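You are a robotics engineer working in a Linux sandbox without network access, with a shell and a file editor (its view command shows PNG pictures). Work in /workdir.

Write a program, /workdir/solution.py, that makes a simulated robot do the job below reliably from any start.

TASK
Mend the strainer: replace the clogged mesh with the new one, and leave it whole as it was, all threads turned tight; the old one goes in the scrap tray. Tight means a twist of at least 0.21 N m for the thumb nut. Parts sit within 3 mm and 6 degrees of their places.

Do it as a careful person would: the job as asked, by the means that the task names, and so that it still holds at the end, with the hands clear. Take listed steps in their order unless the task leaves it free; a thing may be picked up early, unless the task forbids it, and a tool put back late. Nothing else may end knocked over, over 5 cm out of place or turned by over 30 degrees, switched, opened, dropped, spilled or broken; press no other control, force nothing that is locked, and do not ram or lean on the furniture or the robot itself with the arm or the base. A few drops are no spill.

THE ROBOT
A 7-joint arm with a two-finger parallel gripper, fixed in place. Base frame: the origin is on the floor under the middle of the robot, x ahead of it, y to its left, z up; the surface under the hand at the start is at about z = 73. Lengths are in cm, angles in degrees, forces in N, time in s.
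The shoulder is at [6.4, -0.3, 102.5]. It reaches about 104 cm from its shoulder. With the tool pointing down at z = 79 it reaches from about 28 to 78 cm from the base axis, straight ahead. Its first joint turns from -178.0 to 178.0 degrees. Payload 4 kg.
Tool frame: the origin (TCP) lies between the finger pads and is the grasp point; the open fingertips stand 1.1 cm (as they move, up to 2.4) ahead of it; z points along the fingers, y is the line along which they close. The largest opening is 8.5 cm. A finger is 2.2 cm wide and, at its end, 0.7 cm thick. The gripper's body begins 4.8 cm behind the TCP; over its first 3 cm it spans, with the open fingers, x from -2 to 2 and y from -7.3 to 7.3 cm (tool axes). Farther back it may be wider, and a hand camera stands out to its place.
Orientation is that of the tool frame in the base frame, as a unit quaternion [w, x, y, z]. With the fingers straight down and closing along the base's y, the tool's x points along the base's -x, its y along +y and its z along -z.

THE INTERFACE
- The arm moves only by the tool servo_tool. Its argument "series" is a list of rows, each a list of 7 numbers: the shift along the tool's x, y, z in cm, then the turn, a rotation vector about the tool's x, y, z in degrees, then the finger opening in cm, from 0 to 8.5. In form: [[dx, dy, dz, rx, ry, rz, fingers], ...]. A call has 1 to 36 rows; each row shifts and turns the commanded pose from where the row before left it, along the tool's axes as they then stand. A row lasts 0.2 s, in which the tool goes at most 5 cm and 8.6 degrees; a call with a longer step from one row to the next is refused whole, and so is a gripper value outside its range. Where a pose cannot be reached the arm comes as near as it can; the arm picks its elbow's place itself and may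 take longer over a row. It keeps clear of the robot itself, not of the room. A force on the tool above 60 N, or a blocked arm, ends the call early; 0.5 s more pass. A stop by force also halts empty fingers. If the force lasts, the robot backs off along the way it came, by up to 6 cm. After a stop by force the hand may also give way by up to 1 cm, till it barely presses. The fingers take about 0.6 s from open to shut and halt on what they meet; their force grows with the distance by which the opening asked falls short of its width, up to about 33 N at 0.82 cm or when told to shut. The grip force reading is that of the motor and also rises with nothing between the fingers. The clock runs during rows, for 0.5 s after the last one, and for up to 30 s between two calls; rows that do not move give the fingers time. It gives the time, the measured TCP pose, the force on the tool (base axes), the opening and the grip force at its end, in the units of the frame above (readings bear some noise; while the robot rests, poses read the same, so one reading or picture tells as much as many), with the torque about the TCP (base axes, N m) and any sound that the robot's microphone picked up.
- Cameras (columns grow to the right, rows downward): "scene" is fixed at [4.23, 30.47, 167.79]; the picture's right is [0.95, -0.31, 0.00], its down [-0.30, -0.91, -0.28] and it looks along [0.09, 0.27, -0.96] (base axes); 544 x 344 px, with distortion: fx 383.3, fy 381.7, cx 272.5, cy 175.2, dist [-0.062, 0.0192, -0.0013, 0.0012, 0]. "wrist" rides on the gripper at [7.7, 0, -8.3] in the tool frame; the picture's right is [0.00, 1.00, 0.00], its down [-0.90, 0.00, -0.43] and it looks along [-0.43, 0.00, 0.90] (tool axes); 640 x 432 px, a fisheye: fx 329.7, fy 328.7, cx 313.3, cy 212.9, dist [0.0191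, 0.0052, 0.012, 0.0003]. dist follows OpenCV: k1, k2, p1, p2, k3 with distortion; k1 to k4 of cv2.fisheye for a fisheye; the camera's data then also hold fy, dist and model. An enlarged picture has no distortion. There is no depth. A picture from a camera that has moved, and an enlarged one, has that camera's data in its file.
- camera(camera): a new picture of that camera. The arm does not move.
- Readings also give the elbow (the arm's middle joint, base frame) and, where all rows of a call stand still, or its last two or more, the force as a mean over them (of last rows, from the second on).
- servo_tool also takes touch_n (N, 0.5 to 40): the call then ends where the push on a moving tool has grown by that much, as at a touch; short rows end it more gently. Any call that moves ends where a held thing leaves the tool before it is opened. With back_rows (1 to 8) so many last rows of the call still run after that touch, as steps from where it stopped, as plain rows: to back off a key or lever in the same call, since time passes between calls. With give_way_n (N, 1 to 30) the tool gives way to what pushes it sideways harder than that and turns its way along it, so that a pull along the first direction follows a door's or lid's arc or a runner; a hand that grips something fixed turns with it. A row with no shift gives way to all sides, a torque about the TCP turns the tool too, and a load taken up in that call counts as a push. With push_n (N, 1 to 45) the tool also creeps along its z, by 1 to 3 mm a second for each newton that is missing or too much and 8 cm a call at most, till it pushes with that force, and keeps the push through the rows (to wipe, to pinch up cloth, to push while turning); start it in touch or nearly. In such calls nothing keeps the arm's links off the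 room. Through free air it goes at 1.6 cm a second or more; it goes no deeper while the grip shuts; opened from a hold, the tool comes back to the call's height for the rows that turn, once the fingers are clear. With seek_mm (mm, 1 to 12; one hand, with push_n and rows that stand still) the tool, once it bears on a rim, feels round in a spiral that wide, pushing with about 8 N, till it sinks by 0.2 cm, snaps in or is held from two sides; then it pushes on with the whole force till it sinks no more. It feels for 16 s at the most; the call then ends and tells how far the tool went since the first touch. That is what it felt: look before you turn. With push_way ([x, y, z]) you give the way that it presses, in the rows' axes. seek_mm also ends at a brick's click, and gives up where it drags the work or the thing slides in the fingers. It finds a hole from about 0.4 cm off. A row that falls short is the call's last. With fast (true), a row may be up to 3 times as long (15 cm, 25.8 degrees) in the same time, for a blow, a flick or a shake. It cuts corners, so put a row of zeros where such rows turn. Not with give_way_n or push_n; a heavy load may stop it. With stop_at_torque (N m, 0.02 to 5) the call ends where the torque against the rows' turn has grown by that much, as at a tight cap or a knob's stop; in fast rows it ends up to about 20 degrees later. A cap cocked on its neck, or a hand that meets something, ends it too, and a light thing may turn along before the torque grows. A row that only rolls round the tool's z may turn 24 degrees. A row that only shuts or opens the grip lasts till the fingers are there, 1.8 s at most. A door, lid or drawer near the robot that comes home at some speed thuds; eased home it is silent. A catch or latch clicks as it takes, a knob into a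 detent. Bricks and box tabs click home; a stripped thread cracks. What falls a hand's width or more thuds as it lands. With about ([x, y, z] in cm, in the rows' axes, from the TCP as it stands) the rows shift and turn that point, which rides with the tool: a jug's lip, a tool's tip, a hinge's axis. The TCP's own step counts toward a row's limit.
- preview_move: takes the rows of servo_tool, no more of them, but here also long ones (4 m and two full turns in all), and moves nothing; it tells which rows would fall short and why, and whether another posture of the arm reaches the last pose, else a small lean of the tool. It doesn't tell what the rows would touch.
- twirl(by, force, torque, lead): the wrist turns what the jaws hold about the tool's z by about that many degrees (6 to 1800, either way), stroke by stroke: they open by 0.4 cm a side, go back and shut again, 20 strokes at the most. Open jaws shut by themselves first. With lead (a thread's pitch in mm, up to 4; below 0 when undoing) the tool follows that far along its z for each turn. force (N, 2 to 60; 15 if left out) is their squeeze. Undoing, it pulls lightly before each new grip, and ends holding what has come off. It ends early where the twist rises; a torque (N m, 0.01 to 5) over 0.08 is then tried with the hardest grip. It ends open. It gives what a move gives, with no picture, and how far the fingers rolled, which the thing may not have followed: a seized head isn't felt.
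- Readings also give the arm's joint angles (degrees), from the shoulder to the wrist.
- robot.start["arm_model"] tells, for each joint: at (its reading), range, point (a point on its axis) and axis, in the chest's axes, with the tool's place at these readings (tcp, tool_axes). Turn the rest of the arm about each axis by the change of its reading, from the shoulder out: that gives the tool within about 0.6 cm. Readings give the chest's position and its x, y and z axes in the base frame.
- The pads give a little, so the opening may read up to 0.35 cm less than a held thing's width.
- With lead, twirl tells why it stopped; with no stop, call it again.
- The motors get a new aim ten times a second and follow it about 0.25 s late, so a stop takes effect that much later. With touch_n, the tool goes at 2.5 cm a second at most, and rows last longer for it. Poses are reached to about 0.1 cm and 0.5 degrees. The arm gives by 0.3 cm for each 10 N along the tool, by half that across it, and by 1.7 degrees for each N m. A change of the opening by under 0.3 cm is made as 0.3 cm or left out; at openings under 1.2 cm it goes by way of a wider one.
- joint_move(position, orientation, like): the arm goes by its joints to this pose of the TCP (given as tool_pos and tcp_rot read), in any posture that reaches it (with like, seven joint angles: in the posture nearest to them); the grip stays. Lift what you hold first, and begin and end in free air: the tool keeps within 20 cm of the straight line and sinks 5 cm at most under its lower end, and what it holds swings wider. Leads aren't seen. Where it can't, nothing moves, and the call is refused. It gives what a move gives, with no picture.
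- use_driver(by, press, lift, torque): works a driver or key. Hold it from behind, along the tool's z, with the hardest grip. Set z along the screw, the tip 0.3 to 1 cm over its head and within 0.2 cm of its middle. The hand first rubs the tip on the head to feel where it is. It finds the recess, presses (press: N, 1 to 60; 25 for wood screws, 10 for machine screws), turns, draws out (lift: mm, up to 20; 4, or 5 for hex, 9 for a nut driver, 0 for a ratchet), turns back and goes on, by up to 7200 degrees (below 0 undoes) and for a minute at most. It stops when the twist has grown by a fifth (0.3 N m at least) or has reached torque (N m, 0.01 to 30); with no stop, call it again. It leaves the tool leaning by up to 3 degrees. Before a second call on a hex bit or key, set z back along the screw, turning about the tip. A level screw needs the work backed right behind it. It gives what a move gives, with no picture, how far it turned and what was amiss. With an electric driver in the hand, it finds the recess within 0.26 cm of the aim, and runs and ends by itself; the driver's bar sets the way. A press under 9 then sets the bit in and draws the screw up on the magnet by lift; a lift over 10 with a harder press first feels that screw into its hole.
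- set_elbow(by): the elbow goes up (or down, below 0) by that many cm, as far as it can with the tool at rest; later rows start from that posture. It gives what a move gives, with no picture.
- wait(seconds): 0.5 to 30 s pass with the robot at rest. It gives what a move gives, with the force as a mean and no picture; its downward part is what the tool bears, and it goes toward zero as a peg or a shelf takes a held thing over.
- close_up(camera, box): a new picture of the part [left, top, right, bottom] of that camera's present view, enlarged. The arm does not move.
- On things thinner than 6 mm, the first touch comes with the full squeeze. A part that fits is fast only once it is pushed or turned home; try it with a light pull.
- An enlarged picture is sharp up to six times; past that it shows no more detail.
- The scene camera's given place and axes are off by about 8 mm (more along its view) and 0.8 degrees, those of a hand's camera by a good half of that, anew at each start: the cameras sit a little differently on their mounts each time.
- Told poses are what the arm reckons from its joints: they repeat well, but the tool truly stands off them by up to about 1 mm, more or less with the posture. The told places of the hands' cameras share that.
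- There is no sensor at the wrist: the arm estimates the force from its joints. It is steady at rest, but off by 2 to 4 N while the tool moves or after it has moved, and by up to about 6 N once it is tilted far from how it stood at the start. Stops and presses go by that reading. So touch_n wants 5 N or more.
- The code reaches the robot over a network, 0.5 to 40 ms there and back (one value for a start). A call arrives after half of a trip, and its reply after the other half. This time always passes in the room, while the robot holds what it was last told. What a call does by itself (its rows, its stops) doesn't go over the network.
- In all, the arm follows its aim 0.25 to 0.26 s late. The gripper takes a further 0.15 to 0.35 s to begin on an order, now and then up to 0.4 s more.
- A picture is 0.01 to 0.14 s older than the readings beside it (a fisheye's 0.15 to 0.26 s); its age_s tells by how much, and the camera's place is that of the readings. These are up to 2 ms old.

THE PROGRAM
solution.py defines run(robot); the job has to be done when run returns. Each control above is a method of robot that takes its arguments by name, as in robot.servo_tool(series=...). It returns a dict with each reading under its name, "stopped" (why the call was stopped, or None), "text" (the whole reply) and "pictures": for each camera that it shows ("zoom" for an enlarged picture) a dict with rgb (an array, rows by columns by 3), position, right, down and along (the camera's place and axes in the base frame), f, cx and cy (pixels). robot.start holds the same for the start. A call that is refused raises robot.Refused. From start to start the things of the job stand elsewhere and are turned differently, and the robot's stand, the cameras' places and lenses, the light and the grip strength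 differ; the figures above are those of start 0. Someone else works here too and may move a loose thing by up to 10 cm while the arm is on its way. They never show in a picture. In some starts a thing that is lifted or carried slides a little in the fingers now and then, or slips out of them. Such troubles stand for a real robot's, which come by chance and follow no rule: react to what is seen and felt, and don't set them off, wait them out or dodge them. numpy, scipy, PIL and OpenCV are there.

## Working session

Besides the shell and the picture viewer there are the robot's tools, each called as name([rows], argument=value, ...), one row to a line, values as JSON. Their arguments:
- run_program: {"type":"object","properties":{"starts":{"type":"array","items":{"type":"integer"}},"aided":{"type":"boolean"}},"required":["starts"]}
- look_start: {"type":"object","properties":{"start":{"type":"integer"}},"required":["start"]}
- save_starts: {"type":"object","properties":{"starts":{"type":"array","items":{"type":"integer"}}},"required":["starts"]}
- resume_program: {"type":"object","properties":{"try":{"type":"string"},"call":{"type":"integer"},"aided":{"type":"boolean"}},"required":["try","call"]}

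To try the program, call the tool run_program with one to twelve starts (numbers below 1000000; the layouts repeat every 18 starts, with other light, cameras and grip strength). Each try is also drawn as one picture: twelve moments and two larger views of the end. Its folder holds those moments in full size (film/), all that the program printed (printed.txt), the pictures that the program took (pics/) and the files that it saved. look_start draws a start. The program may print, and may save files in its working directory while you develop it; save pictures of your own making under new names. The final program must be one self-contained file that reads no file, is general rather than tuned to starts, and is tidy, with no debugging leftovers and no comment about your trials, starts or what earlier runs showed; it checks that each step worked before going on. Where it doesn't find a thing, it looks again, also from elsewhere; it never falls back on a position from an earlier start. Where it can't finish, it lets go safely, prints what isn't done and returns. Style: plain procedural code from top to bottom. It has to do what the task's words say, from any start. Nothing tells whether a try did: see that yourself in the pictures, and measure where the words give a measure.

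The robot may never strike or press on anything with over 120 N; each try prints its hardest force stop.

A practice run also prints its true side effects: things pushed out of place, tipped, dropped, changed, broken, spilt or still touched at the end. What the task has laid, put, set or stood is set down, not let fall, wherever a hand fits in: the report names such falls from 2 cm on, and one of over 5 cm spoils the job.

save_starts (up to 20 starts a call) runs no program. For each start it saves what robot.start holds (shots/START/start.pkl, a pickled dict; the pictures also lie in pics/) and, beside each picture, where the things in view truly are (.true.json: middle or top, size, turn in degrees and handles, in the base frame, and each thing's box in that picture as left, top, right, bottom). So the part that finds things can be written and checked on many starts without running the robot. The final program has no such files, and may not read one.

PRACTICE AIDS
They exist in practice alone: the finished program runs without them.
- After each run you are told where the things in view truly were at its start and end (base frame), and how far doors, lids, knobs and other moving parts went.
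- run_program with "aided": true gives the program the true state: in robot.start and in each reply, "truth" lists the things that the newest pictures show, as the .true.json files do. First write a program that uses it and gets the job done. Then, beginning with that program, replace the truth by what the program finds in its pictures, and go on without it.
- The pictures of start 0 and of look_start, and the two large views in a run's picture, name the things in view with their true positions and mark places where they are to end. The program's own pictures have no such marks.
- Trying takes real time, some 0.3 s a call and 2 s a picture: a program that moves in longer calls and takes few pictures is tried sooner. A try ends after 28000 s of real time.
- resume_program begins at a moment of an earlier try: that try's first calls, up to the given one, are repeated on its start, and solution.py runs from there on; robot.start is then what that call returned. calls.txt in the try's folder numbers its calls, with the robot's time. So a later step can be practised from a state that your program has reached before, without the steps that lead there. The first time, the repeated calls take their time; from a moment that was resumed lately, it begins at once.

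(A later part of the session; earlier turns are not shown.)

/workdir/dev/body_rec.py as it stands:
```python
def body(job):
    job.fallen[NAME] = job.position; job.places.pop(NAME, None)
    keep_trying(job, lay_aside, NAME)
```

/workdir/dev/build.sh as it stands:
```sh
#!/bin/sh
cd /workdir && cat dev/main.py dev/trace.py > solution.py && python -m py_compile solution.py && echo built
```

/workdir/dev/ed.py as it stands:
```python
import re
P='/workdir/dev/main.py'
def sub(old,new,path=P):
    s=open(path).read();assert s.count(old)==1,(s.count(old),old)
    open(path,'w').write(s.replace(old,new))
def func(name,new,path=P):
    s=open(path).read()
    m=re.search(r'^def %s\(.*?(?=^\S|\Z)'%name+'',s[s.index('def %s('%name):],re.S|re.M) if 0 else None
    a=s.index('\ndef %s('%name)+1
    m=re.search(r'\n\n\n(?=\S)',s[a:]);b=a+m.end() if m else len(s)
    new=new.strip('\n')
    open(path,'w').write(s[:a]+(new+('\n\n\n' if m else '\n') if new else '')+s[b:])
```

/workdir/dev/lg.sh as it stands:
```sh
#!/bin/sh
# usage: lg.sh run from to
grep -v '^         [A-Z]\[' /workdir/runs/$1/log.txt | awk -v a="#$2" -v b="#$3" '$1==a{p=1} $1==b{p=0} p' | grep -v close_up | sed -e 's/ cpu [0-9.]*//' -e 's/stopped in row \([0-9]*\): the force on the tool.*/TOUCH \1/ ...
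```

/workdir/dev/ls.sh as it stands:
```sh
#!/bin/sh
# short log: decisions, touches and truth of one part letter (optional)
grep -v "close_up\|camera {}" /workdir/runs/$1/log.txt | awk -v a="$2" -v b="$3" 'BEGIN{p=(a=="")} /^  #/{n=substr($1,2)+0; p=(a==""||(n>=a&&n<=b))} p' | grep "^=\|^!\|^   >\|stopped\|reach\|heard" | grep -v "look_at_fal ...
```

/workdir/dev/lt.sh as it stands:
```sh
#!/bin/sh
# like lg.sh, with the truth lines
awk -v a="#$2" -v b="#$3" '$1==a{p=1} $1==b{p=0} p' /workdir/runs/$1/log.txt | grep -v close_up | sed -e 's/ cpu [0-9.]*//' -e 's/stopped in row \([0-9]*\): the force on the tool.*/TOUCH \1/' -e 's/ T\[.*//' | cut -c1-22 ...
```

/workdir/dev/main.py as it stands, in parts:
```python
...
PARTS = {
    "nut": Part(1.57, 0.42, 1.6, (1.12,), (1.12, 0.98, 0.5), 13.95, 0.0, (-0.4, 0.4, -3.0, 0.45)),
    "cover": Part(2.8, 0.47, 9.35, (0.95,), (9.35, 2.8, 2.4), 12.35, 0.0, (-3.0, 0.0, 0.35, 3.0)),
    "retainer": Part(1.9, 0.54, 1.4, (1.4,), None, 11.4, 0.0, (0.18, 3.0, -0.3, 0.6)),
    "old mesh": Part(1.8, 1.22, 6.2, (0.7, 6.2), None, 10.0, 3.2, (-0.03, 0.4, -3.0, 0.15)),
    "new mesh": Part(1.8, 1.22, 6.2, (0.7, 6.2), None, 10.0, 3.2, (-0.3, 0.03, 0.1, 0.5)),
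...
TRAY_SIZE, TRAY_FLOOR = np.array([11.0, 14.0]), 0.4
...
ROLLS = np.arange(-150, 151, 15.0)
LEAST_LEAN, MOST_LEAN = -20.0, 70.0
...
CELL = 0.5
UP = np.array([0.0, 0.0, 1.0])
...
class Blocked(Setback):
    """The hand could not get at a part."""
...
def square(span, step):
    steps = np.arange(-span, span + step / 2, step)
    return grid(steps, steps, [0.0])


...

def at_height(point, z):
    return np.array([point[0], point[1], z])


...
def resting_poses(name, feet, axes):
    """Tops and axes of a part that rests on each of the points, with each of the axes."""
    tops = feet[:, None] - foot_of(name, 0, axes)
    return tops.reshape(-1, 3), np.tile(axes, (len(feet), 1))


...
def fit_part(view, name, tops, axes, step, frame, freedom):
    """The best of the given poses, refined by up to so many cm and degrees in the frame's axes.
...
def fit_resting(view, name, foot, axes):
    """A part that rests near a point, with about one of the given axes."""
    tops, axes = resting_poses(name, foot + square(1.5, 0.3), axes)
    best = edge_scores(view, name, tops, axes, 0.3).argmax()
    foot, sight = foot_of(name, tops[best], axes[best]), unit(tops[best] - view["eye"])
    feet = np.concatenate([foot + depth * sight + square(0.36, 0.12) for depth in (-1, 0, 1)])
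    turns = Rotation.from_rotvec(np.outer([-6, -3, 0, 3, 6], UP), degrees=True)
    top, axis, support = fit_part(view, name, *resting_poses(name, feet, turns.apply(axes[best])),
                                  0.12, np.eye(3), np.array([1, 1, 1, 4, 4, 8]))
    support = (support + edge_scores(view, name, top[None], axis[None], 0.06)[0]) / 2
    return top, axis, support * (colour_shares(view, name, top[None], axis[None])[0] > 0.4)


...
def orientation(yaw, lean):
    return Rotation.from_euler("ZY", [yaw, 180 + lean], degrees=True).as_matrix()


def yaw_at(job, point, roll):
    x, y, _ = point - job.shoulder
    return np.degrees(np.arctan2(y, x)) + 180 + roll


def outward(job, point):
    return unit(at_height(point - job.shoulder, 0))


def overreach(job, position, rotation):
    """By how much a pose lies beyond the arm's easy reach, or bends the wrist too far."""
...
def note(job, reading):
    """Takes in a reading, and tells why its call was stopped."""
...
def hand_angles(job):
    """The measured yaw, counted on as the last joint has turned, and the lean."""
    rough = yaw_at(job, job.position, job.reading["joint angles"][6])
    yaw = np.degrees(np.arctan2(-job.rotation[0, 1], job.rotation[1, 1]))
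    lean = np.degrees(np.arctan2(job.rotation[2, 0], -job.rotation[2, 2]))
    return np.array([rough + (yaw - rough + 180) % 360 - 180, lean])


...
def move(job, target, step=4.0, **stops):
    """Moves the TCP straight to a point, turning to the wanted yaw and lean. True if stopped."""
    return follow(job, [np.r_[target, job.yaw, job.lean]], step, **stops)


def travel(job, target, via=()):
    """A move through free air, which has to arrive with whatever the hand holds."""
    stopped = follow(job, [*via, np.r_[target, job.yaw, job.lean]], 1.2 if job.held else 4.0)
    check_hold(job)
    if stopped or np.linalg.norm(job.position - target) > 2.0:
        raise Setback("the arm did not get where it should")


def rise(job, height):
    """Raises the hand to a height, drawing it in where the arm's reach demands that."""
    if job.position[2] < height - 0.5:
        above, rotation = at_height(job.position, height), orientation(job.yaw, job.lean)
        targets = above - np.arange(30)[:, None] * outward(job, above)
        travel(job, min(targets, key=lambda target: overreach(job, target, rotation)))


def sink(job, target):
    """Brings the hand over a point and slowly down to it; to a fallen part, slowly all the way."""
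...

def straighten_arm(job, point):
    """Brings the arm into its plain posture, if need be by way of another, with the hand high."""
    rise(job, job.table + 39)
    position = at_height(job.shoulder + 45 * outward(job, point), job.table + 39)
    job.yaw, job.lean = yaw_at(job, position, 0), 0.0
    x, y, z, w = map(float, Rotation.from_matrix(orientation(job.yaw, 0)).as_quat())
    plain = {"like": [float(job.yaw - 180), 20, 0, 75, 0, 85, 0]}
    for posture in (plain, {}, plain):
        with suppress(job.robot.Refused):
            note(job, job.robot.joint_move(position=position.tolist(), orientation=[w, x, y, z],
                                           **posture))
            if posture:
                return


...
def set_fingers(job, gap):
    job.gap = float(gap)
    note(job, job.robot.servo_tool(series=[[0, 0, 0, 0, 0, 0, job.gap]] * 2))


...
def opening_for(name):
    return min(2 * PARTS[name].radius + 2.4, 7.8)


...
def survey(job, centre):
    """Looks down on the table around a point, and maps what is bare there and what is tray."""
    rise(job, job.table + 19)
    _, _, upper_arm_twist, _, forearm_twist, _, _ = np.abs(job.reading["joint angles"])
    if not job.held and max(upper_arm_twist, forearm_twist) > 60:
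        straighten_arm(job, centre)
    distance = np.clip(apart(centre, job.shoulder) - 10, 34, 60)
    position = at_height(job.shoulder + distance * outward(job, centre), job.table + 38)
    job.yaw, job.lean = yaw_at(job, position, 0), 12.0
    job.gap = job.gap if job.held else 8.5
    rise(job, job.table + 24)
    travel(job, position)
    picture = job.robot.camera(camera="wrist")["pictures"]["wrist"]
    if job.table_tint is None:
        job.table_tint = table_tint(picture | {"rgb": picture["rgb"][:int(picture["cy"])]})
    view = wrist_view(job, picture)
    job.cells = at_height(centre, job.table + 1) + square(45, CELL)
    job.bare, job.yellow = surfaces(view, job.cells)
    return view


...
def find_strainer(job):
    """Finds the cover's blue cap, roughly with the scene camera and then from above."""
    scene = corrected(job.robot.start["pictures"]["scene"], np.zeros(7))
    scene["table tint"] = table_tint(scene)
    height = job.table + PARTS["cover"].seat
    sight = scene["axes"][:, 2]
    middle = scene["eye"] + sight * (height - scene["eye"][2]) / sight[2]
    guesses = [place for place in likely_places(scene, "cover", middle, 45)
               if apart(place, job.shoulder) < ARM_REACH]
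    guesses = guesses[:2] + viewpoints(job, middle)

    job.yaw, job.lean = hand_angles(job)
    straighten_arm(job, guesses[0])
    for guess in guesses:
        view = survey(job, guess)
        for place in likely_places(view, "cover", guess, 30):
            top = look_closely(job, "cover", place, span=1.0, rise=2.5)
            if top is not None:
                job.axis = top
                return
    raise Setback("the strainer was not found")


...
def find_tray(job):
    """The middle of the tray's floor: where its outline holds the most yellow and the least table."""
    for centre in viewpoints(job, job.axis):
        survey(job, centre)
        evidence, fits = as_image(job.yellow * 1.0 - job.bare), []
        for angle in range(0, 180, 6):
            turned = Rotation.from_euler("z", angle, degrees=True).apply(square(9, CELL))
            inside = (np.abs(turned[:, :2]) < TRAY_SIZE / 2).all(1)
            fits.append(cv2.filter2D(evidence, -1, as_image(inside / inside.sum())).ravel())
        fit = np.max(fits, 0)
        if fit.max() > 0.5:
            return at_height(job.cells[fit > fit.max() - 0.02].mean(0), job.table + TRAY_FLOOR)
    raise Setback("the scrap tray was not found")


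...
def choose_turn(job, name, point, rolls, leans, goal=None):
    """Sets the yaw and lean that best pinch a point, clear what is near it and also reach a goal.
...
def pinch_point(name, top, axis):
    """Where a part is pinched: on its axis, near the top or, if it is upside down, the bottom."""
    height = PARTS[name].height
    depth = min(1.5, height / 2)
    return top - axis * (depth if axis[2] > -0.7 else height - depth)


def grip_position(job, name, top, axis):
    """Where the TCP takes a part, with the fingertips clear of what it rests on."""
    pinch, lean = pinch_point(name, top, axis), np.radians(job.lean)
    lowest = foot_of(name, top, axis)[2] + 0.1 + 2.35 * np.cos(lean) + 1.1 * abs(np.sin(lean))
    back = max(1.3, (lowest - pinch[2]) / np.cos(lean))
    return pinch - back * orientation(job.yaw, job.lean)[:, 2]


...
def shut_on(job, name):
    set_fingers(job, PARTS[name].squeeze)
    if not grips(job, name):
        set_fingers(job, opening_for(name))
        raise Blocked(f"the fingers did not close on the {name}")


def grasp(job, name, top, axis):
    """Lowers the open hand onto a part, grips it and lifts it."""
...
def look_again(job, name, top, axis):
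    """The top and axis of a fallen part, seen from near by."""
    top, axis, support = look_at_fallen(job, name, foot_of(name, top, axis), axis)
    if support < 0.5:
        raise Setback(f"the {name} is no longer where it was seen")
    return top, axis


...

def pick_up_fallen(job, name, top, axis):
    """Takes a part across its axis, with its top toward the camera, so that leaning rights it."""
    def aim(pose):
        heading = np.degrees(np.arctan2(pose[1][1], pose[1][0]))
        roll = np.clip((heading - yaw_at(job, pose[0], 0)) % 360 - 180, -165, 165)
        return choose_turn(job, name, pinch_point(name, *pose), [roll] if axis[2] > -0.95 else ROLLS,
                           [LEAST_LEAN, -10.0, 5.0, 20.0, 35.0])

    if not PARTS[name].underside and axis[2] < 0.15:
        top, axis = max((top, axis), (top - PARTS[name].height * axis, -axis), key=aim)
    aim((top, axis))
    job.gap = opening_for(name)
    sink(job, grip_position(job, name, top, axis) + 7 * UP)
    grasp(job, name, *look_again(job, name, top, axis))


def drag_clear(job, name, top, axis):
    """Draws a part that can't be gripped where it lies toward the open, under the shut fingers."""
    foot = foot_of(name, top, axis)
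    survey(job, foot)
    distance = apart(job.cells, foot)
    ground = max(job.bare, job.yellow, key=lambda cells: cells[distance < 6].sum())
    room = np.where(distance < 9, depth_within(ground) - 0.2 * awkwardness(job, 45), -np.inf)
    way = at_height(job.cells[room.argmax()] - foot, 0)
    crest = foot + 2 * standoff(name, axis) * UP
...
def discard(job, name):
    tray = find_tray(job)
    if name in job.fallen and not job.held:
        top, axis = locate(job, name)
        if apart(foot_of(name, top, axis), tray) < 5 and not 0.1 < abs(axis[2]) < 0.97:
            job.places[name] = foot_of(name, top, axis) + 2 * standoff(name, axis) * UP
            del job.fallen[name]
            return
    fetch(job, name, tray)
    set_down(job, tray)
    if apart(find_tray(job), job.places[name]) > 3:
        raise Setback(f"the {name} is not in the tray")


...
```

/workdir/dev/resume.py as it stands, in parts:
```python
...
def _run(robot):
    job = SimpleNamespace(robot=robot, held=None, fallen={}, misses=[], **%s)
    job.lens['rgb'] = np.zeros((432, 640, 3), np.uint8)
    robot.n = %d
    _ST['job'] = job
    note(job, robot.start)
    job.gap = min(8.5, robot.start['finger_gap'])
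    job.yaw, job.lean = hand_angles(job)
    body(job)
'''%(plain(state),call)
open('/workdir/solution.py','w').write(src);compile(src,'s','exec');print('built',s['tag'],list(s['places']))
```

```bash
cd /workdir; bash dev/lt.sh 029_start72 160 190 | grep -v "look_at_fallen.*sup -\?0.[0-4]" | cut -c1-250; grep "#185" runs/029_start72/log.txt | cut -c1-600
```

```text
   > look_at_fallen cover foot [-14.88  48.42  73.  ] axis [-0.37  0.93 -0.01] sup 0.83
   > look_at_fallen cover foot [-14.9   48.22  73.  ] axis [ 0.39 -0.92 -0.02] sup 0.66
   > look_at_fallen cover foot [-11.59  40.45  73.  ] axis [-0.37  0.93  0.  ] sup 0.65
   > look_at_fallen cover foot [-18.05  56.25  73.  ] axis [ 0.38 -0.93 -0.  ] sup 0.59
  #166 servo {'n': 3} t 537.3 [-10.6, 39.23, 112.01] F [0.8, 2.0, -0.3] tz 0.0 gap 8.52 0.1 q [63, 15, -65, 86, 16, 76, -14]  
  #167 joint {'position': [0.17043619147422007, 44.6208044047667, 112.0]} t 539.0 [0.17, 44.63, 111.99] F [-2.2, -0.2, 0.3] tz -0.04 gap 8.52 0.1 q [68, 25, -48, 69, 18, 93, -15]  
  #168 servo {'n': 4} t 540.3 [0.22, 44.35, 110.97] F [-0.9, 2.2, 2.8] tz 0.07 gap 8.52 0.1 q [59, 15, -51, 84, 15, 75, -13]  
  #169 camera {}
   > look_at_fallen cover foot [-14.83  48.44  73.  ] axis [-0.38  0.93 -0.01] sup 0.82
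   > choose_turn cover roll -1 lean -10
  #171 servo {'touch_n': 12, 'n': 36} t 549.6 [-11.34, 49.56, 98.38] F [-0.9, -1.1, -0.3] tz 0.06 gap 7.8 0.2 q [88, 42, -44, 68, 27, 84, -21]  
  #172 servo {'touch_n': 12, 'n': 15} t 553.1 [-16.28, 51.71, 93.17] F [1.1, -0.5, 1.4] tz 0.02 gap 7.8 0.0 q [98, 53, -41, 54, 29, 91, -18]  
  #173 servo {'touch_n': 12, 'n': 18} t 557.3 [-15.93, 51.54, 84.54] F [-1.0, 0.9, 0.4] tz 0.09 gap 7.8 0.0 q [96, 58, -40, 63, 32, 80, -20]  
  #174 servo {'n': 3} t 558.4 [-16.15, 51.57, 84.12] F [-2.0, 1.5, 0.5] tz 0.05 gap 7.8 0.0 q [96, 58, -40, 63, 32, 80, -21]  
   > look_at_fallen cover foot [-14.96  48.35  73.  ] axis [-0.37  0.93  0.  ] sup 0.88
  #176 servo {'n': 4} t 559.9 [-16.22, 51.54, 80.09] F [-0.5, 0.1, 1.0] tz -0.06 gap 7.8 0.1 q [96, 61, -39, 65, 33, 74, -22]  
  #177 servo {'touch_n': 7, 'n': 25} t 565.4 [-16.29, 51.49, 77.03] F [0.3, 0.9, 1.4] tz 0.03 gap 7.8 0.0 q [97, 63, -38, 66, 34, 71, -22]  
  #178 servo {'n': 2} t 567.4 [-16.27, 51.53, 77.07] F [0.1, 1.7, 1.4] tz -0.27 gap 5.56 38.6 q [97, 63, -38, 66, 34, 72, -22]  
         N[12.5,47.7,73.8]/-7.0/0 C[-15.0,48.4,75.8]/22.0/90 R[7.0,62.1,83.7]/0.0/0 O[7.0,62.1,79.9]/0.0/0 M[0.8,54.3,76.1]/-80.0/0
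   > note_hold hold [1.43 0.   1.  ] upright 80
   > clearing_lifts [8.1]
  #179 servo {'n': 6} t 569.1 [-16.26, 51.55, 81.06] F [0.7, 0.8, -0.1] tz 0.0 gap 5.56 38.5 q [96, 61, -40, 64, 33, 76, -22]  
         N[12.5,47.7,73.8]/-7.0/0 C[-15.0,48.4,79.8]/22.0/90 R[7.0,62.1,83.7]/0.0/0 O[7.0,62.1,79.9]/0.0/0 M[0.8,54.3,76.1]/-80.0/0
   > free_spot [-25.6   44.36  73.  ]
   > choose_turn cover roll 30 lean 70
   > clearing_lifts [8.1 8.1 8.1 8.1 8.1 8.1 8.1 8.1 8.1 8.1 8.1 8.1 8.1]
  #180 servo {'n': 16} t 573.0 [-25.57, 44.36, 81.06] F [-0.6, 0.2, -0.4] tz 0.1 gap 5.56 38.6 q [107, 60, -45, 71, 42, 76, 0]  
         N[12.5,47.7,73.8]/-7.0/0 C[-22.5,42.9,79.8]/65.0/90 R[7.0,62.1,83.7]/0.0/0 O[7.0,62.1,79.9]/0.0/0 M[0.8,54.3,76.1]/-80.0/0
   > clearing_lifts [ 8.1  8.4  9.   9.8  9.4  9.8 10.1 10.5 10.8 11.2 11.5 11.8 12.2]
  #181 servo {'n': 30} t 579.7 [-25.02, 44.1, 85.18] F [-1.0, 1.5, -1.1] tz 0.07 gap 5.56 38.6 q [81, 57, -22, 128, 54, -56, 14]  
         N[12.5,47.7,73.8]/-7.0/0 C[-25.6,44.4,81.6]/123.0/11 R[7.0,62.1,83.7]/0.0/0 O[7.0,62.1,79.9]/0.0/0 M[0.8,54.3,76.1]/-80.0/0
  #182 servo {'touch_n': 6.5, 'n': 36} t 587.1 [-25.07, 44.07, 81.68] F [-0.4, 2.0, 0.0] tz 0.03 gap 5.56 38.8 q [82, 64, -21, 127, 55, -58, 19] TOUCH 34
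         N[12.5,47.7,73.8]/-7.0/0 C[-25.7,44.3,78.1]/123.0/10 R[7.0,62.1,83.7]/0.0/0 O[7.0,62.1,79.9]/0.0/0 M[0.8,54.3,76.1]/-80.0/0
  #183 servo {'n': 2} t 588.4 [-25.07, 44.07, 81.69] F [-0.5, 2.1, -0.1] tz 0.04 gap 7.8 0.2 q [82, 64, -21, 127, 55, -58, 19]  
         N[12.5,47.7,73.8]/-7.0/0 C[-23.8,44.2,77.7]/112.0/0 R[7.0,62.1,83.7]/0.0/0 O[7.0,62.1,79.9]/0.0/0 M[0.8,54.3,76.1]/-80.0/0
  #184 servo {'n': 10} t 591.0 [-25.0, 43.97, 111.97] F [-0.1, 1.3, 1.0] tz -0.01 gap 7.8 0.0 q [63, 17, -43, 119, 87, -40, -50]  
   > turn_and_lay 
  #185 servo {'n': 13} t 596.2 [-23.1, 41.15, 111.62] F [-0.6, 1.5, 0.0] tz 0.15 gap 8.48 0.0 q [41, 8, -75, 111, 145, -28, -123]  {'out of reach, approached as far as the arm can': "row 5 (row 5: the arm would meet the 
!!!!! setback the arm did not get where it should
===== lay_aside cover
  #186 servo {'n': 9} t 596.9 [-23.1, 41.17, 111.62] F [-1.3, 2.0, 0.4] tz 0.12 gap 8.48 0.1 q [41, 8, -75, 111, 145, -28, -123]  {'out of reach, approached as far as the arm can': "row 1 (row 1: the arm would meet the r
!!!!! setback the arm did not get where it should
===== lay_aside cover
  #187 servo {'n': 9} t 597.6 [-23.1, 41.17, 111.62] F [-1.2, 2.0, 0.4] tz 0.14 gap 8.48 0.1 q [41, 8, -75, 111, 145, -28, -123]  {'out of reach, approached as far as the arm can': "row 1 (row 1: the arm would meet the r
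!!!!! setback the arm did not get where it should
===== lay_aside cover
  #188 servo {'n': 9} t 598.3 [-23.1, 41.17, 111.62] F [-1.2, 1.9, 0.5] tz 0.12 gap 8.48 0.0 q [41, 8, -75, 111, 145, -28, -123]  {'out of reach, approached as far as the arm can': "row 1 (row 1: the arm would meet the r
!!!!! setback the arm did not get where it should
===== lay_aside cover
  #189 servo {'n': 9} t 599.1 [-23.1, 41.17, 111.62] F [-1.2, 2.0, 0.5] tz 0.12 gap 8.48 0.1 q [41, 8, -75, 111, 145, -28, -123]  {'out of reach, approached as far as the arm can': "row 1 (row 1: the arm would meet the r
!!!!! setback the arm did not get where it should
===== withdraw
  #185 servo {'n': 13} t 596.2 [-23.1, 41.15, 111.62] F [-0.6, 1.5, 0.0] tz 0.15 gap 8.48 0.0 q [41, 8, -75, 111, 145, -28, -123]  {'out of reach, approached as far as the arm can': "row 5 (row 5: the arm would meet the robot's body; short by 0.9 cm and 6.0 degrees)"}
```

```bash
cd /workdir; bash dev/lt.sh 029_start73 136 194 | grep -v "look_at_fallen.*sup -\?0.[0-4]" | cut -c1-230; grep "#160\|#193" runs/029_start73/log.txt | cut -c1-600
```

```text
  #136 servo {'n': 3} t 443.4 [52.34, 59.27, 81.82] F [0.3, -0.4, 1.9] tz -0.1 gap 6.04 0.0 q [52, 53, 1, 78, -3, 13, 3]  
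  #137 servo {'touch_n': 7, 'n': 25} t 448.9 [52.33, 59.39, 78.75] F [0.0, -1.2, 2.6] tz 0.16 gap 6.04 0.0 q [52, 56, 1, 79, -4, 9, 3]  
  #138 servo {'n': 2} t 450.4 [52.33, 59.39, 78.77] F [0.1, -1.0, 3.0] tz 0.17 gap 3.5 18.0 q [52, 56, 1, 79, -4, 9, 3]  
   > note_hold hold [ 0.85  0.   -0.01] upright 36
   > clearing_lifts [11.7]
@@@@@ drop new mesh
  #139 servo {'n': 7} t 452.3 [52.3, 59.29, 84.74] F [0.5, -0.5, 1.2] tz -0.16 gap 3.99 0.0 q [52, 50, 1, 78, -3, 15, 3]  
         N[37.9,36.9,73.8]/145.0/0 C[37.9,47.9,77.7]/-31.0/0 R[23.3,50.1,73.7]/-16.0/0 O[55.1,26.2,76.5]/-59.0/0 M[46.3,64.2,74.8]/-125.0/90
  #140 servo {'n': 2} t 453.6 [52.3, 59.29, 84.74] F [0.6, -0.5, 0.9] tz -0.14 gap 3.19 0.0 q [52, 50, 1, 78, -3, 15, 3]  
  #141 wait {'seconds': 2} t 456.2 [52.3, 59.29, 84.74] F [0.8, -0.4, 1.1] tz -0.13 gap 3.19 0.2 q [52, 50, 1, 78, -3, 15, 3]  
!!!!! setback the new mesh slipped out of the fingers
===== refit new mesh
  #142 servo {'n': 4} t 457.5 [52.3, 59.31, 92.14] F [1.0, -0.7, 2.2] tz 0.08 gap 3.19 0.1 q [53, 45, 2, 74, -3, 25, 2]  
  #143 servo {'n': 6} t 459.6 [51.67, 58.56, 97.06] F [0.5, -0.1, 0.5] tz -0.08 gap 8.51 0.1 q [52, 60, 3, 23, -3, 85, 1]  
  #144 servo {'n': 8} t 461.7 [42.89, 47.32, 111.13] F [0.9, 0.0, 0.5] tz 0.08 gap 8.51 0.0 q [54, 32, 5, 52, -3, 84, 2]  
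  #145 camera {}
   > likely_feet new mesh [[46.3, 64.3, 73.1], [52.3, 42.3, 73.1], [36.8, 47.8, 73.1], [23.0, 74.7, 73.1], [18.8, 66.3, 73.1], [16.8, 67.8, 73.1], [10.0, 39.7, 73.1]]
   > look_at_fallen new mesh foot [52.05 43.82 78.44] axis [-0.2   0.14  0.97] sup 0.68
   > look_at_fallen new mesh foot [52.03 43.78 78.56] axis [-0.2   0.16  0.97] sup 0.66
   > look_at_fallen new mesh foot [46.35 64.15 73.08] axis [-0.82  0.57  0.  ] sup 0.86
   > look_at_fallen new mesh foot [52.69 43.26 75.17] axis [-0.2   0.14  0.97] sup 0.50
   > look_at_fallen new mesh foot [22.16 64.85 76.88] axis [ 0.01 -0.    1.  ] sup 0.53
  #154 servo {'n': 4} t 471.1 [47.24, 43.67, 111.07] F [-0.6, -0.6, 2.0] tz -0.09 gap 8.51 0.2 q [49, 32, 6, 52, -3, 84, 2]  
  #155 camera {}
   > look_at_fallen new mesh foot [46.39 64.08 73.08] axis [-0.82  0.57  0.01] sup 0.87
   > choose_turn new mesh roll 85 lean 20
   > choose_turn new mesh roll -90 lean -10
   > choose_turn new mesh roll 85 lean 20
  #157 servo {'touch_n': 12, 'n': 36} t 479.8 [46.15, 57.14, 99.51] F [-0.4, 0.4, 0.7] tz -0.03 gap 6.04 0.1 q [45, 54, -12, 34, -5, 84, 58]  
  #158 servo {'touch_n': 12, 'n': 20} t 482.5 [45.69, 60.76, 96.28] F [-1.0, 0.8, 1.7] tz 0.0 gap 6.04 0.0 q [49, 71, -12, 2, -6, 102, 73]  {'out of reach, approached as far as the arm can': 'row 11 (row 11: joint 4 at i
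  #159 servo {'touch_n': 12, 'n': 27} t 485.3 [45.58, 61.66, 93.0] F [-0.1, 0.5, 2.4] tz 0.05 gap 6.04 0.2 q [49, 74, 6, 1, -25, 101, 77]  {'out of reach, approached as far as the arm can': 'row 8 (row 8: joint 4 at its 
  #160 servo {'n': 5} t 486.5 [45.53, 61.87, 91.9] F [-0.4, 0.5, 2.1] tz 0.0 gap 6.04 0.0 q [50, 74, 8, 2, -27, 100, 79]  {'out of reach, approached as far as the arm can': 'row 1 (row 1: joint 4 at its end (1 is at the 
!!!!! setback the arm did not get where it should
===== refit new mesh
  #161 servo {'n': 15} t 490.1 [45.51, 61.81, 97.09] F [-0.5, 0.1, 2.1] tz -0.05 gap 8.51 0.0 q [63, 58, 25, 29, -21, 83, 1]  
  #162 servo {'n': 8} t 492.2 [43.02, 47.3, 111.13] F [-0.8, 1.3, 1.3] tz -0.18 gap 8.51 0.1 q [64, 33, 28, 53, -17, 85, 9]  
  #163 camera {}
   > likely_feet new mesh [[46.3, 64.3, 73.1], [51.5, 44.1, 76.1], [53.5, 42.1, 76.1], [36.8, 47.8, 73.1], [16.8, 67.8, 73.1]]
   > look_at_fallen new mesh foot [51.65 43.54 78.57] axis [-0.06  0.24  0.97] sup 0.69
   > look_at_fallen new mesh foot [51.69 44.38 80.88] axis [-0.2   0.17  0.96] sup 0.53
   > look_at_fallen new mesh foot [46.33 64.16 73.08] axis [-0.83  0.56  0.01] sup 0.72
   > look_at_fallen new mesh foot [52.07 43.21 76.88] axis [0.7  0.71 0.02] sup 0.53
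   > look_at_fallen new mesh foot [53.26 42.03 76.88] axis [0.7  0.71 0.02] sup 0.60
  #170 servo {'n': 5} t 500.6 [36.28, 38.8, 111.08] F [-0.4, 1.2, 1.5] tz -0.07 gap 8.51 0.0 q [74, 17, 31, 78, -10, 76, 9]  
  #171 camera {}
   > likely_feet new mesh [[52.0, 42.1, 76.1], [38.5, 47.2, 73.1], [24.5, 72.2, 73.1], [19.0, 65.2, 73.1], [16.5, 67.7, 73.1]]
   > look_at_fallen new mesh foot [50.96 42.43 78.55] axis [-0.25  0.1   0.96] sup 0.62
   > look_at_fallen new mesh foot [50.42 42.5  79.86] axis [-0.24  0.08  0.97] sup 0.66
   > look_at_fallen new mesh foot [51.42 42.35 76.88] axis [-0.25  0.08  0.96] sup 0.51
   > look_at_fallen new mesh foot [20.03 64.08 75.32] axis [ 0.01 -0.02  1.  ] sup 0.53
  #178 servo {'n': 8} t 510.2 [26.42, 56.49, 111.05] F [0.5, 0.9, 0.8] tz -0.01 gap 8.51 0.1 q [81, 32, 23, 53, -14, 84, 7]  
  #179 camera {}
   > likely_feet new mesh [[46.5, 64.5, 73.1], [60.5, 65.0, 73.1], [50.5, 72.0, 73.1], [23.5, 73.5, 73.1], [16.5, 68.0, 73.1]]
   > look_at_fallen new mesh foot [46.38 64.36 73.08] axis [ 0.82 -0.57  0.02] sup 0.81
   > look_at_fallen new mesh foot [18.06 67.41 76.88] axis [ 0.2  -0.16  0.97] sup 0.67
  #187 servo {'n': 9} t 521.3 [47.2, 43.72, 111.03] F [-1.2, -0.1, 0.0] tz 0.01 gap 8.51 0.0 q [60, 33, 29, 53, -18, 86, 10]  
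  #188 camera {}
   > look_at_fallen new mesh foot [46.52 64.13 73.08] axis [-0.82  0.57  0.01] sup 0.87
   > choose_turn new mesh roll 85 lean 20
   > choose_turn new mesh roll -90 lean -20
   > choose_turn new mesh roll 85 lean 20
  #190 servo {'touch_n': 12, 'n': 36} t 530.0 [46.15, 57.24, 99.48] F [-0.2, 0.4, 1.5] tz -0.06 gap 6.04 0.0 q [51, 53, 10, 35, -23, 85, 64]  
  #191 servo {'touch_n': 12, 'n': 20} t 532.8 [45.79, 60.96, 96.27] F [-0.5, -1.1, 0.5] tz -0.05 gap 6.04 0.0 q [49, 71, 9, 2, -28, 102, 73]  {'out of reach, approached as far as the arm can': 'row 11 (row 11: joint 4 at
  #192 servo {'touch_n': 12, 'n': 27} t 535.2 [45.71, 61.52, 93.95] F [-2.2, 1.0, 2.9] tz 0.12 gap 6.04 0.0 q [50, 73, 25, 1, -44, 102, 76]  {'out of reach, approached as far as the arm can': 'row 6 (row 6: joint 4 at it
  #193 servo {'n': 5} t 537.5 [45.6, 61.93, 92.18] F [-1.3, -0.9, 1.6] tz -0.06 gap 6.04 0.1 q [50, 74, 28, 2, -46, 100, 78]  {'out of reach, approached as far as the arm can': 'row 1 (row 1: joint 4 at its end (1 is at 
!!!!! setback the arm did not get where it should
===== refit new mesh
  #160 servo {'n': 5} t 486.5 [45.53, 61.87, 91.9] F [-0.4, 0.5, 2.1] tz 0.0 gap 6.04 0.0 q [50, 74, 8, 2, -27, 100, 79]  {'out of reach, approached as far as the arm can': 'row 1 (row 1: joint 4 at its end (1 is at the shoulder); short by 2.3 cm and 3.0 degrees)'}
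  #193 servo {'n': 5} t 537.5 [45.6, 61.93, 92.18] F [-1.3, -0.9, 1.6] tz -0.06 gap 6.04 0.1 q [50, 74, 28, 2, -46, 100, 78]  {'out of reach, approached as far as the arm can': 'row 1 (row 1: joint 4 at its end (1 is at the shoulder); short by 1.9 cm and 3.0 degrees)'}
```

```bash
cd /workdir; cat > dev/b.py <<'EOF'
def q(job, tag): print(tag, [round(a) for a in job.reading['joint angles']], job.position.round(1), hand_angles(job).round(), job.reading['elbow'], (job.reading.get('stopped') or '')[:80])
def body(job):
    q(job, 'start')
    job.gap = 7.8
    travel(job, job.position + 5 * UP); q(job, 'up5')
    job.lean = 0
    print(move(job, job.position + 2 * UP)); q(job, 'unlean')
    rise(job, job.table + 39); q(job, 'risen')
    note(job, job.robot.set_elbow(by=40)); q(job, 'elbow')
    print(job.reading['text'][:300])
EOF
python dev/resume.py 029_start72 183 dev/b.py
```

```text
built 175 lay_aside cover ['nut', 'retainer', 'old mesh', 'new mesh']
```

resume_program(try="029_start72", call=183)

```text
start 72: the program ran to its end; ended at 596 s after 4 calls; force stops 0; side effects: none; picture: runs/030_start72/film.png
truly, at the start (base frame, cm): new mesh middle [0.6, 54.4, 76.1], turned -81.0 degrees; mesh retainer middle [7.0, 62.1, 83.7], turned 0.0 degrees; strainer cover middle [7.0, 62.1, 80.7], turned 0.0 degrees; thumb nut middle [7.0, 62.1, 86.1], turned 0.0 degrees; clogged mesh middle [7.0, 62.1, 79.9], turned 0.0 degrees; scrap top [25.0, 58.4, 73.4], turned 28.0 degrees
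truly, at the end (base frame, cm): new mesh middle [0.8, 54.3, 76.1], turned -80.0 degrees; mesh retainer middle [7.0, 62.1, 83.7], turned 0.0 degrees; strainer cover middle [-24.1, 44.2, 77.7], turned 110.0 degrees; thumb nut middle [12.5, 47.7, 73.8], turned -7.0 degrees; clogged mesh middle [7.0, 62.1, 79.9], turned 0.0 degrees; scrap top [25.0, 58.4, 73.4], turned 28.0 degrees; neck seal middle [-29.5, 57.6, 73.6], turned 0.0 degrees; valve ball middle [-37.0, 54.6, 74.3], turned 0.0 degrees; ball rest middle [-37.0, 54.6, 73.4], turned 180.0 degrees; screw collar middle [-35.5, 64.1, 74.8], turned 180.0 degrees
start [82, 64, -21, 127, 54, -58, 19] [-25.   44.1  81.7] [335.  70.] [11.98, 37.09, 121.39] 
up5 [80, 55, -24, 129, 54, -54, 14] [-25.   44.1  86.7] [335.  70.] [12.61, 33.92, 126.61] 
False
unlean [96, 53, -60, 79, 46, 73, -2] [-25.   44.1  88.7] [336.   0.] [3.39, 33.29, 128.09] 
risen [104, 43, -63, 46, 39, 107, 10] [-25.   44.1 112. ] [335.  -0.] [0.0, 27.59, 133.61] 
elbow [104, 42, -61, 46, 38, 106, 10] [-25.   44.1 112. ] [335.  -0.] [-0.1, 27.28, 133.9] 
time_s: 596.0
tool_pos: [-25.03, 44.1, 112.01]
tcp_rot: [0.002, 0.214, 0.977, 0.0]
wrist_force: [0.9, 1.9, 2.5]
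torque: [-0.26, 0.33, 0.07]
finger_gap: 7.8
finger_force: 0.1
joint angles: [104.4, 42.5, -60.8, 45.9, 37.9, 106.2, 10.2]
elbow: [-0.1, 27.28, 133.9]
out of reach, approached as far as the
calls 187
```

```bash
cd /workdir; cat > dev/b.py <<'EOF'
def q(job, tag): print(tag, [round(a) for a in job.reading['joint angles']], job.position.round(1), hand_angles(job).round(), job.reading['elbow'], (job.reading.get('stopped') or '')[:80])
def jm(job, position, roll, lean, like):
    yaw = yaw_at(job, position, roll)
    x, y, z, w = map(float, Rotation.from_matrix(orientation(yaw, lean)).as_quat())
    try:
        kw = dict(like=[float(yaw - 180 - roll), 20, 0, 75, 0, 85, 0]) if like else {}
        note(job, job.robot.joint_move(position=position.tolist(), orientation=[w, x, y, z], **kw))
        q(job, 'ok %s %s %s %s' % (position.round(), roll, lean, like)); return True
    except job.robot.Refused as e:
        print('no', position.round(), roll, lean, like, str(e)[:50])
def body(job):
    q(job, 'start')
    done = False
    for like in (True, False):
      for turn in (0, -30, -60, 30):
        for dist, h in ((45, 39), (55, 45)):
            out = Rotation.from_euler('z', turn, degrees=True).apply(outward(job, job.position))
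            if not done: done = jm(job, at_height(job.shoulder + dist * out, job.table + h), 0, 0, like)
    straighten_arm(job, job.axis); q(job, 'after')
EOF
python dev/resume.py 029_start72 185 dev/b.py
```

```text
built 175 lay_aside cover ['nut', 'retainer', 'old mesh', 'new mesh']
```

resume_program(try="029_start72", call=185)

```text
start 72: the program ran to its end; ended at 611 s after 4 calls; force stops 0; side effects: none; picture: runs/031_start72/film.png
truly, at the start (base frame, cm): new mesh middle [0.6, 54.4, 76.1], turned -81.0 degrees; mesh retainer middle [7.0, 62.1, 83.7], turned 0.0 degrees; strainer cover middle [7.0, 62.1, 80.7], turned 0.0 degrees; thumb nut middle [7.0, 62.1, 86.1], turned 0.0 degrees; clogged mesh middle [7.0, 62.1, 79.9], turned 0.0 degrees; scrap top [25.0, 58.4, 73.4], turned 28.0 degrees
truly, at the end (base frame, cm): new mesh middle [0.8, 54.3, 76.1], turned -80.0 degrees; mesh retainer middle [7.0, 62.1, 83.7], turned 0.0 degrees; strainer cover middle [-24.1, 44.2, 77.7], turned 110.0 degrees; thumb nut middle [12.5, 47.7, 73.8], turned -7.0 degrees; clogged mesh middle [7.0, 62.1, 79.9], turned 0.0 degrees; scrap top [25.0, 58.4, 73.4], turned 28.0 degrees; scrap tray middle [25.0, 58.4, 74.1], turned 28.0 degrees
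start [40, 8, -76, 112, 145, -27, -122] [-23.1  41.2 111.6] [325.  49.] [10.7, 2.7, 144.2] 
no [-20.  37. 112.] 0 0 True it found no way there; nothing moved
no [-26.  45. 118.] 0 0 True it found no way there; nothing moved
ok [  2.  45. 112.] 0 0 True [93, 19, -3, 70, 1, 91, -1] [  1.9  44.8 112. ] [275.   0.] [5.9, 13.6, 142.29] 
after [88, 19, -1, 70, 0, 91, 0] [  6.8  45.  112. ] [269.   0.] [6.99, 13.52, 142.29] 
calls 187
```

```bash
cd /workdir/dev; python - <<'EOF'
from ed import *
func('straighten_arm','''def straighten_arm(job, point):
    """Brings the arm into its plain posture, with the hand high and toward a point or beside it."""
    job.yaw, job.lean = hand_angles(job)
    rise(job, job.table + 39)
    for turn in (0, -30, 30, -60, 60):
        way = spin(turn).apply(outward(job, point))
        position = at_height(job.shoulder + 45 * way, job.table + 39)
        yaw = yaw_at(job, position, 0)
        x, y, z, w = map(float, Rotation.from_matrix(orientation(yaw, 0)).as_quat())
        with suppress(job.robot.Refused):
            note(job, job.robot.joint_move(position=position.tolist(), orientation=[w, x, y, z],
                                           like=[float(yaw - 180), 20, 0, 75, 0, 85, 0]))
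            return
''')
sub('''def at_height(point, z):''','''def spin(angles):
    """Turns about the vertical."""
    return Rotation.from_rotvec(np.multiply.outer(angles, UP), degrees=True)


def at_height(point, z):''')
sub('''    turns = Rotation.from_rotvec(np.outer([-6, -3, 0, 3, 6], UP), degrees=True)
    top, axis, support = fit_part(view, name, *resting_poses(name, feet, turns.apply(axes[best])),
                                  0.12, np.eye(3), np.array([1, 1, 1, 4, 4, 8]))
''','''    poses = resting_poses(name, feet, spin([-6, -3, 0, 3, 6]).apply(axes[best]))
    top, axis, support = fit_part(view, name, *poses, 0.12, np.eye(3), np.array([1, 1, 1, 4, 4, 8]))
''')
sub('''            turned = Rotation.from_euler("z", angle, degrees=True).apply(square(9, CELL))
            inside = (np.abs(turned[:, :2]) < TRAY_SIZE / 2).all(1)
''','''            inside = (np.abs(spin(angle).apply(square(9, CELL))[:, :2]) < TRAY_SIZE / 2).all(1)
''')
sub('''    job.yaw, job.lean = hand_angles(job)
    straighten_arm(job, guesses[0])''','''    straighten_arm(job, guesses[0])''')
sub('''    rise(job, job.table + 19)
    _, _, upper''','''    job.yaw, job.lean = hand_angles(job)
    rise(job, job.table + 19)
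    _, _, upper''')
sub('''    set_fingers(job, opening_for(name))
    straighten_arm(job, foot)
''','''    set_fingers(job, opening_for(name))
    travel(job, job.position + 5 * UP)
    job.lean = 0.0
    travel(job, job.position + 2 * UP)
''')
func('pick_up_fallen','''def pick_up_fallen(job, name, top, axis):
    """Takes a part across its axis, with its top toward the camera, so that leaning rights it.

    For reach or room the grip may be askew: the closing fingers then turn the part into line."""
    def aim(top, axis, skew):
        heading = np.degrees(np.arctan2(axis[1], axis[0])) + skew
        roll = np.clip((heading - yaw_at(job, top, 0)) % 360 - 180, -165, 165)
        merit = choose_turn(job, name, pinch_point(name, top, axis),
                            [roll] if axis[2] > -0.95 else ROLLS, [LEAST_LEAN, -10, 5, 20, 35])
        return merit - 0.04 * abs(skew)

    ends = [(top, axis)]
    if not PARTS[name].underside and axis[2] < 0.15:
        ends.append((top - PARTS[name].height * axis, -axis))
    grips = [(*end, skew) for end in ends for skew in (0, -12, 12, -25, 25)]
    top, axis, skew = max(grips, key=lambda grip: aim(*grip))
    aim(top, axis, skew)
    job.gap = opening_for(name)
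    above = grip_position(job, name, top, axis) + 7 * UP
    if overreach(job, above, orientation(job.yaw, job.lean)) > 1:
        raise Blocked(f"the {name} lies out of reach")
    sink(job, above)
    grasp(job, name, *look_again(job, name, top, axis))
''')
sub('grips = [(*end, skew)','ways = [(*end, skew)')
sub('max(grips, key=lambda grip: aim(*grip))','max(ways, key=lambda way: aim(*way))')
sub('''< 5 and not 0.1 < abs(axis[2]) < 0.97:''','''< 5 and abs(axis[2]) < 0.1:''')
EOF
cd ..; (echo 'NAME="new mesh"'; cat dev/body_rec.py) > dev/b.py; python dev/resume.py 029_start73 141 dev/b.py
```

```text
built 135 refit new mesh ['nut', 'cover', 'retainer', 'old mesh', 'new mesh']
```

resume_program(try="029_start73", call=141)

```text
start 73: the program ran to its end; ended at 657 s after 90 calls; force stops 0; side effects: none; picture: runs/032_start73/film.png
truly, at the start (base frame, cm): new mesh middle [52.6, 59.8, 76.1], turned 152.0 degrees; mesh retainer middle [52.4, 42.5, 83.7], turned -45.0 degrees; strainer cover middle [52.4, 42.5, 80.7], turned -45.0 degrees; thumb nut middle [52.4, 42.5, 86.1], turned -45.0 degrees; clogged mesh middle [52.4, 42.5, 79.9], turned -45.0 degrees; scrap top [54.8, 26.2, 73.4], turned -58.0 degrees
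truly, at the end (base frame, cm): new mesh middle [27.4, 39.4, 76.1], turned -5.0 degrees; mesh retainer middle [23.3, 50.1, 73.7], turned -16.0 degrees; strainer cover middle [37.9, 47.9, 77.7], turned -31.0 degrees; thumb nut middle [37.9, 36.9, 73.8], turned 145.0 degrees; clogged mesh middle [55.1, 26.2, 76.5], turned -59.0 degrees; scrap top [54.8, 26.2, 73.4], turned -58.0 degrees; neck seal middle [23.4, 65.1, 73.6], turned -45.0 degrees; scrap tray middle [54.8, 26.2, 74.1], turned -58.0 degrees; valve ball middle [16.0, 68.3, 74.3], turned -45.0 degrees; ball rest middle [16.0, 68.3, 73.4], turned 135.0 degrees; screw collar middle [23.8, 74.0, 74.8], turned 135.0 degrees; pump head middle [31.4, 77.7, 74.3], turned -135.0 degrees
calls 231
```

```bash
cd /workdir; bash dev/ls.sh 032_start73 | grep -v "choose_turn\|look_at_fallen.*sup 0.[56]" | cut -c1-190 | head -50; grep -n "def spin\|def pick_up_fallen\|ways = " dev/main.py
```

```text
===== lay_aside new mesh
   > likely_feet new mesh [[46.3, 64.3, 73.1], [51.5, 44.6, 76.1], [36.8, 47.8, 73.1], [19.8, 66.3, 73.1], [16.8, 67.8, 73.1]]
   > look_at_fallen new mesh foot [46.38 64.18 73.08] axis [-0.82  0.57  0.01] sup 0.85
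   > look_at_fallen new mesh foot [46.41 64.07 73.08] axis [-0.82  0.57  0.01] sup 0.87
   > look_at_fallen new mesh foot [46.32 64.32 73.08] axis [ 0.82 -0.57 -0.  ] sup 0.90
   > note_hold hold [1.11 0.   2.01] upright 125
   > clearing_lifts [6.9]
   > free_spot [34.58 60.19 73.08]
   > clearing_lifts [6.9 6.9 6.9 6.9 6.9 6.9 6.9 6.9 6.9 6.9 6.9 6.9 6.9]
   > clearing_lifts [6.8 6.8 6.7 6.7 6.7 6.6 6.6 6.5 6.5 6.4 6.4 6.3 6.3]
  #166 servo {'touch_n': 6.5, 'n': 36} t 513.4 [35.62, 60.61, 75.85] F [0.9, 0.5, 2.3] tz 0.03 gap 3.5 17.1 q [93, 60, 30, 83, 14, 23, -74] TOUCH 35
   > turn_and_lay 
   > likely_feet new mesh [[33.6, 60.2, 73.1], [35.1, 62.2, 73.1], [35.6, 56.2, 73.1], [24.6, 73.7, 73.1], [16.6, 67.7, 73.1], [73.3, 57.5, 73.1], [0.3, 38.7, 73.1]]
   > look_at_fallen new mesh foot [34.97 60.04 73.08] axis [-0.95 -0.31 -0.01] sup 0.85
   > look_at_fallen new mesh foot [34.96 59.93 73.08] axis [-0.95 -0.32  0.01] sup 0.90
   > look_at_fallen new mesh foot [34.95 60.13 73.08] axis [-0.95 -0.31 -0.  ] sup 0.82
   > note_hold hold [ 1.4  -0.    0.82] upright 70
   > clearing_lifts [7.]
   > free_spot [14.48 57.02 73.08]
   > clearing_lifts [7.1 7.1 7.1 7.1 7.1 7.1 7.1 7.1 7.1 7.1 7.1 7.1 7.1]
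   > clearing_lifts [7.1 7.2 7.3 7.5 7.6 7.7 7.9 8.  8.1 8.3 8.4 8.5 8.7]
  #198 servo {'touch_n': 6.5, 'n': 36} t 588.0 [13.58, 56.25, 78.14] F [0.1, -1.9, 5.4] tz 0.22 gap 3.53 16.9 q [94, 70, -25, 107, 112, 90, -166] TOUCH 35
   > turn_and_lay 
   > likely_feet new mesh [[14.5, 57.0, 73.1], [16.0, 68.0, 73.1], [3.5, 35.5, 73.1], [7.0, 31.5, 73.1], [-12.5, 16.0, 73.1]]
   > look_at_fallen new mesh foot [14.61 56.93 73.08] axis [-0.01 -0.    1.  ] sup 0.88
   > look_at_fallen new mesh foot [14.58 56.84 73.08] axis [ 0.03 -0.01  1.  ] sup 0.75
   > fit_part new mesh top [14.54 56.94 79.17] axis [-0. -0.  1.] sup 0.94 col 1.00 
   > note_hold hold [ 0.01 -0.   -0.35] upright -0
   > clearing_lifts [9.9]
   > free_spot [27.44 39.68 73.08]
   > clearing_lifts [9.9 9.9 9.8 9.8 9.9 9.9 9.9 9.8 9.8 9.5 9.4 9.4 9.4]
   > fit_part new mesh top [27.41 39.52 82.67] axis [0.01 0.01 1.  ] sup 0.72 col 1.00 
   > measure_hold hold [-0.07 -0.01 -0.18] lean -0.2
  #228 servo {'touch_n': 6.5, 'n': 36} t 654.0 [27.44, 39.66, 78.93] F [-0.8, 0.9, 1.1] tz 0.05 gap 3.53 17.9 q [66, 39, 6, 105, -6, 37, 5] TOUCH 33
   > fit_part new mesh top [27.42 39.54 79.16] axis [-0.  0.  1.] sup 0.94 col 1.00 
74:def spin(angles):
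960:def pick_up_fallen(job, name, top, axis):
974:    ways = [(*end, skew) for end in ends for skew in (0, -12, 12, -25, 25)]
```

```bash
cd /workdir; cp dev/main.py dev/main_v5.py; sh dev/build.sh; awk 'length>100' dev/main.py; python -m pyflakes dev/main.py 2>&1 | head
```

```text
built
    fits = [fit_resting(view, name, foot, axes) for axes in (UP[None], tilted_axes(90, 36), leaning)]
    """The middle of the tray's floor: where its outline holds the most yellow and the least table."""
    """Lowers the held part until it or the fingers touch, which has to be within a slack of its place."""
python3.13: No module named pyflakes
```

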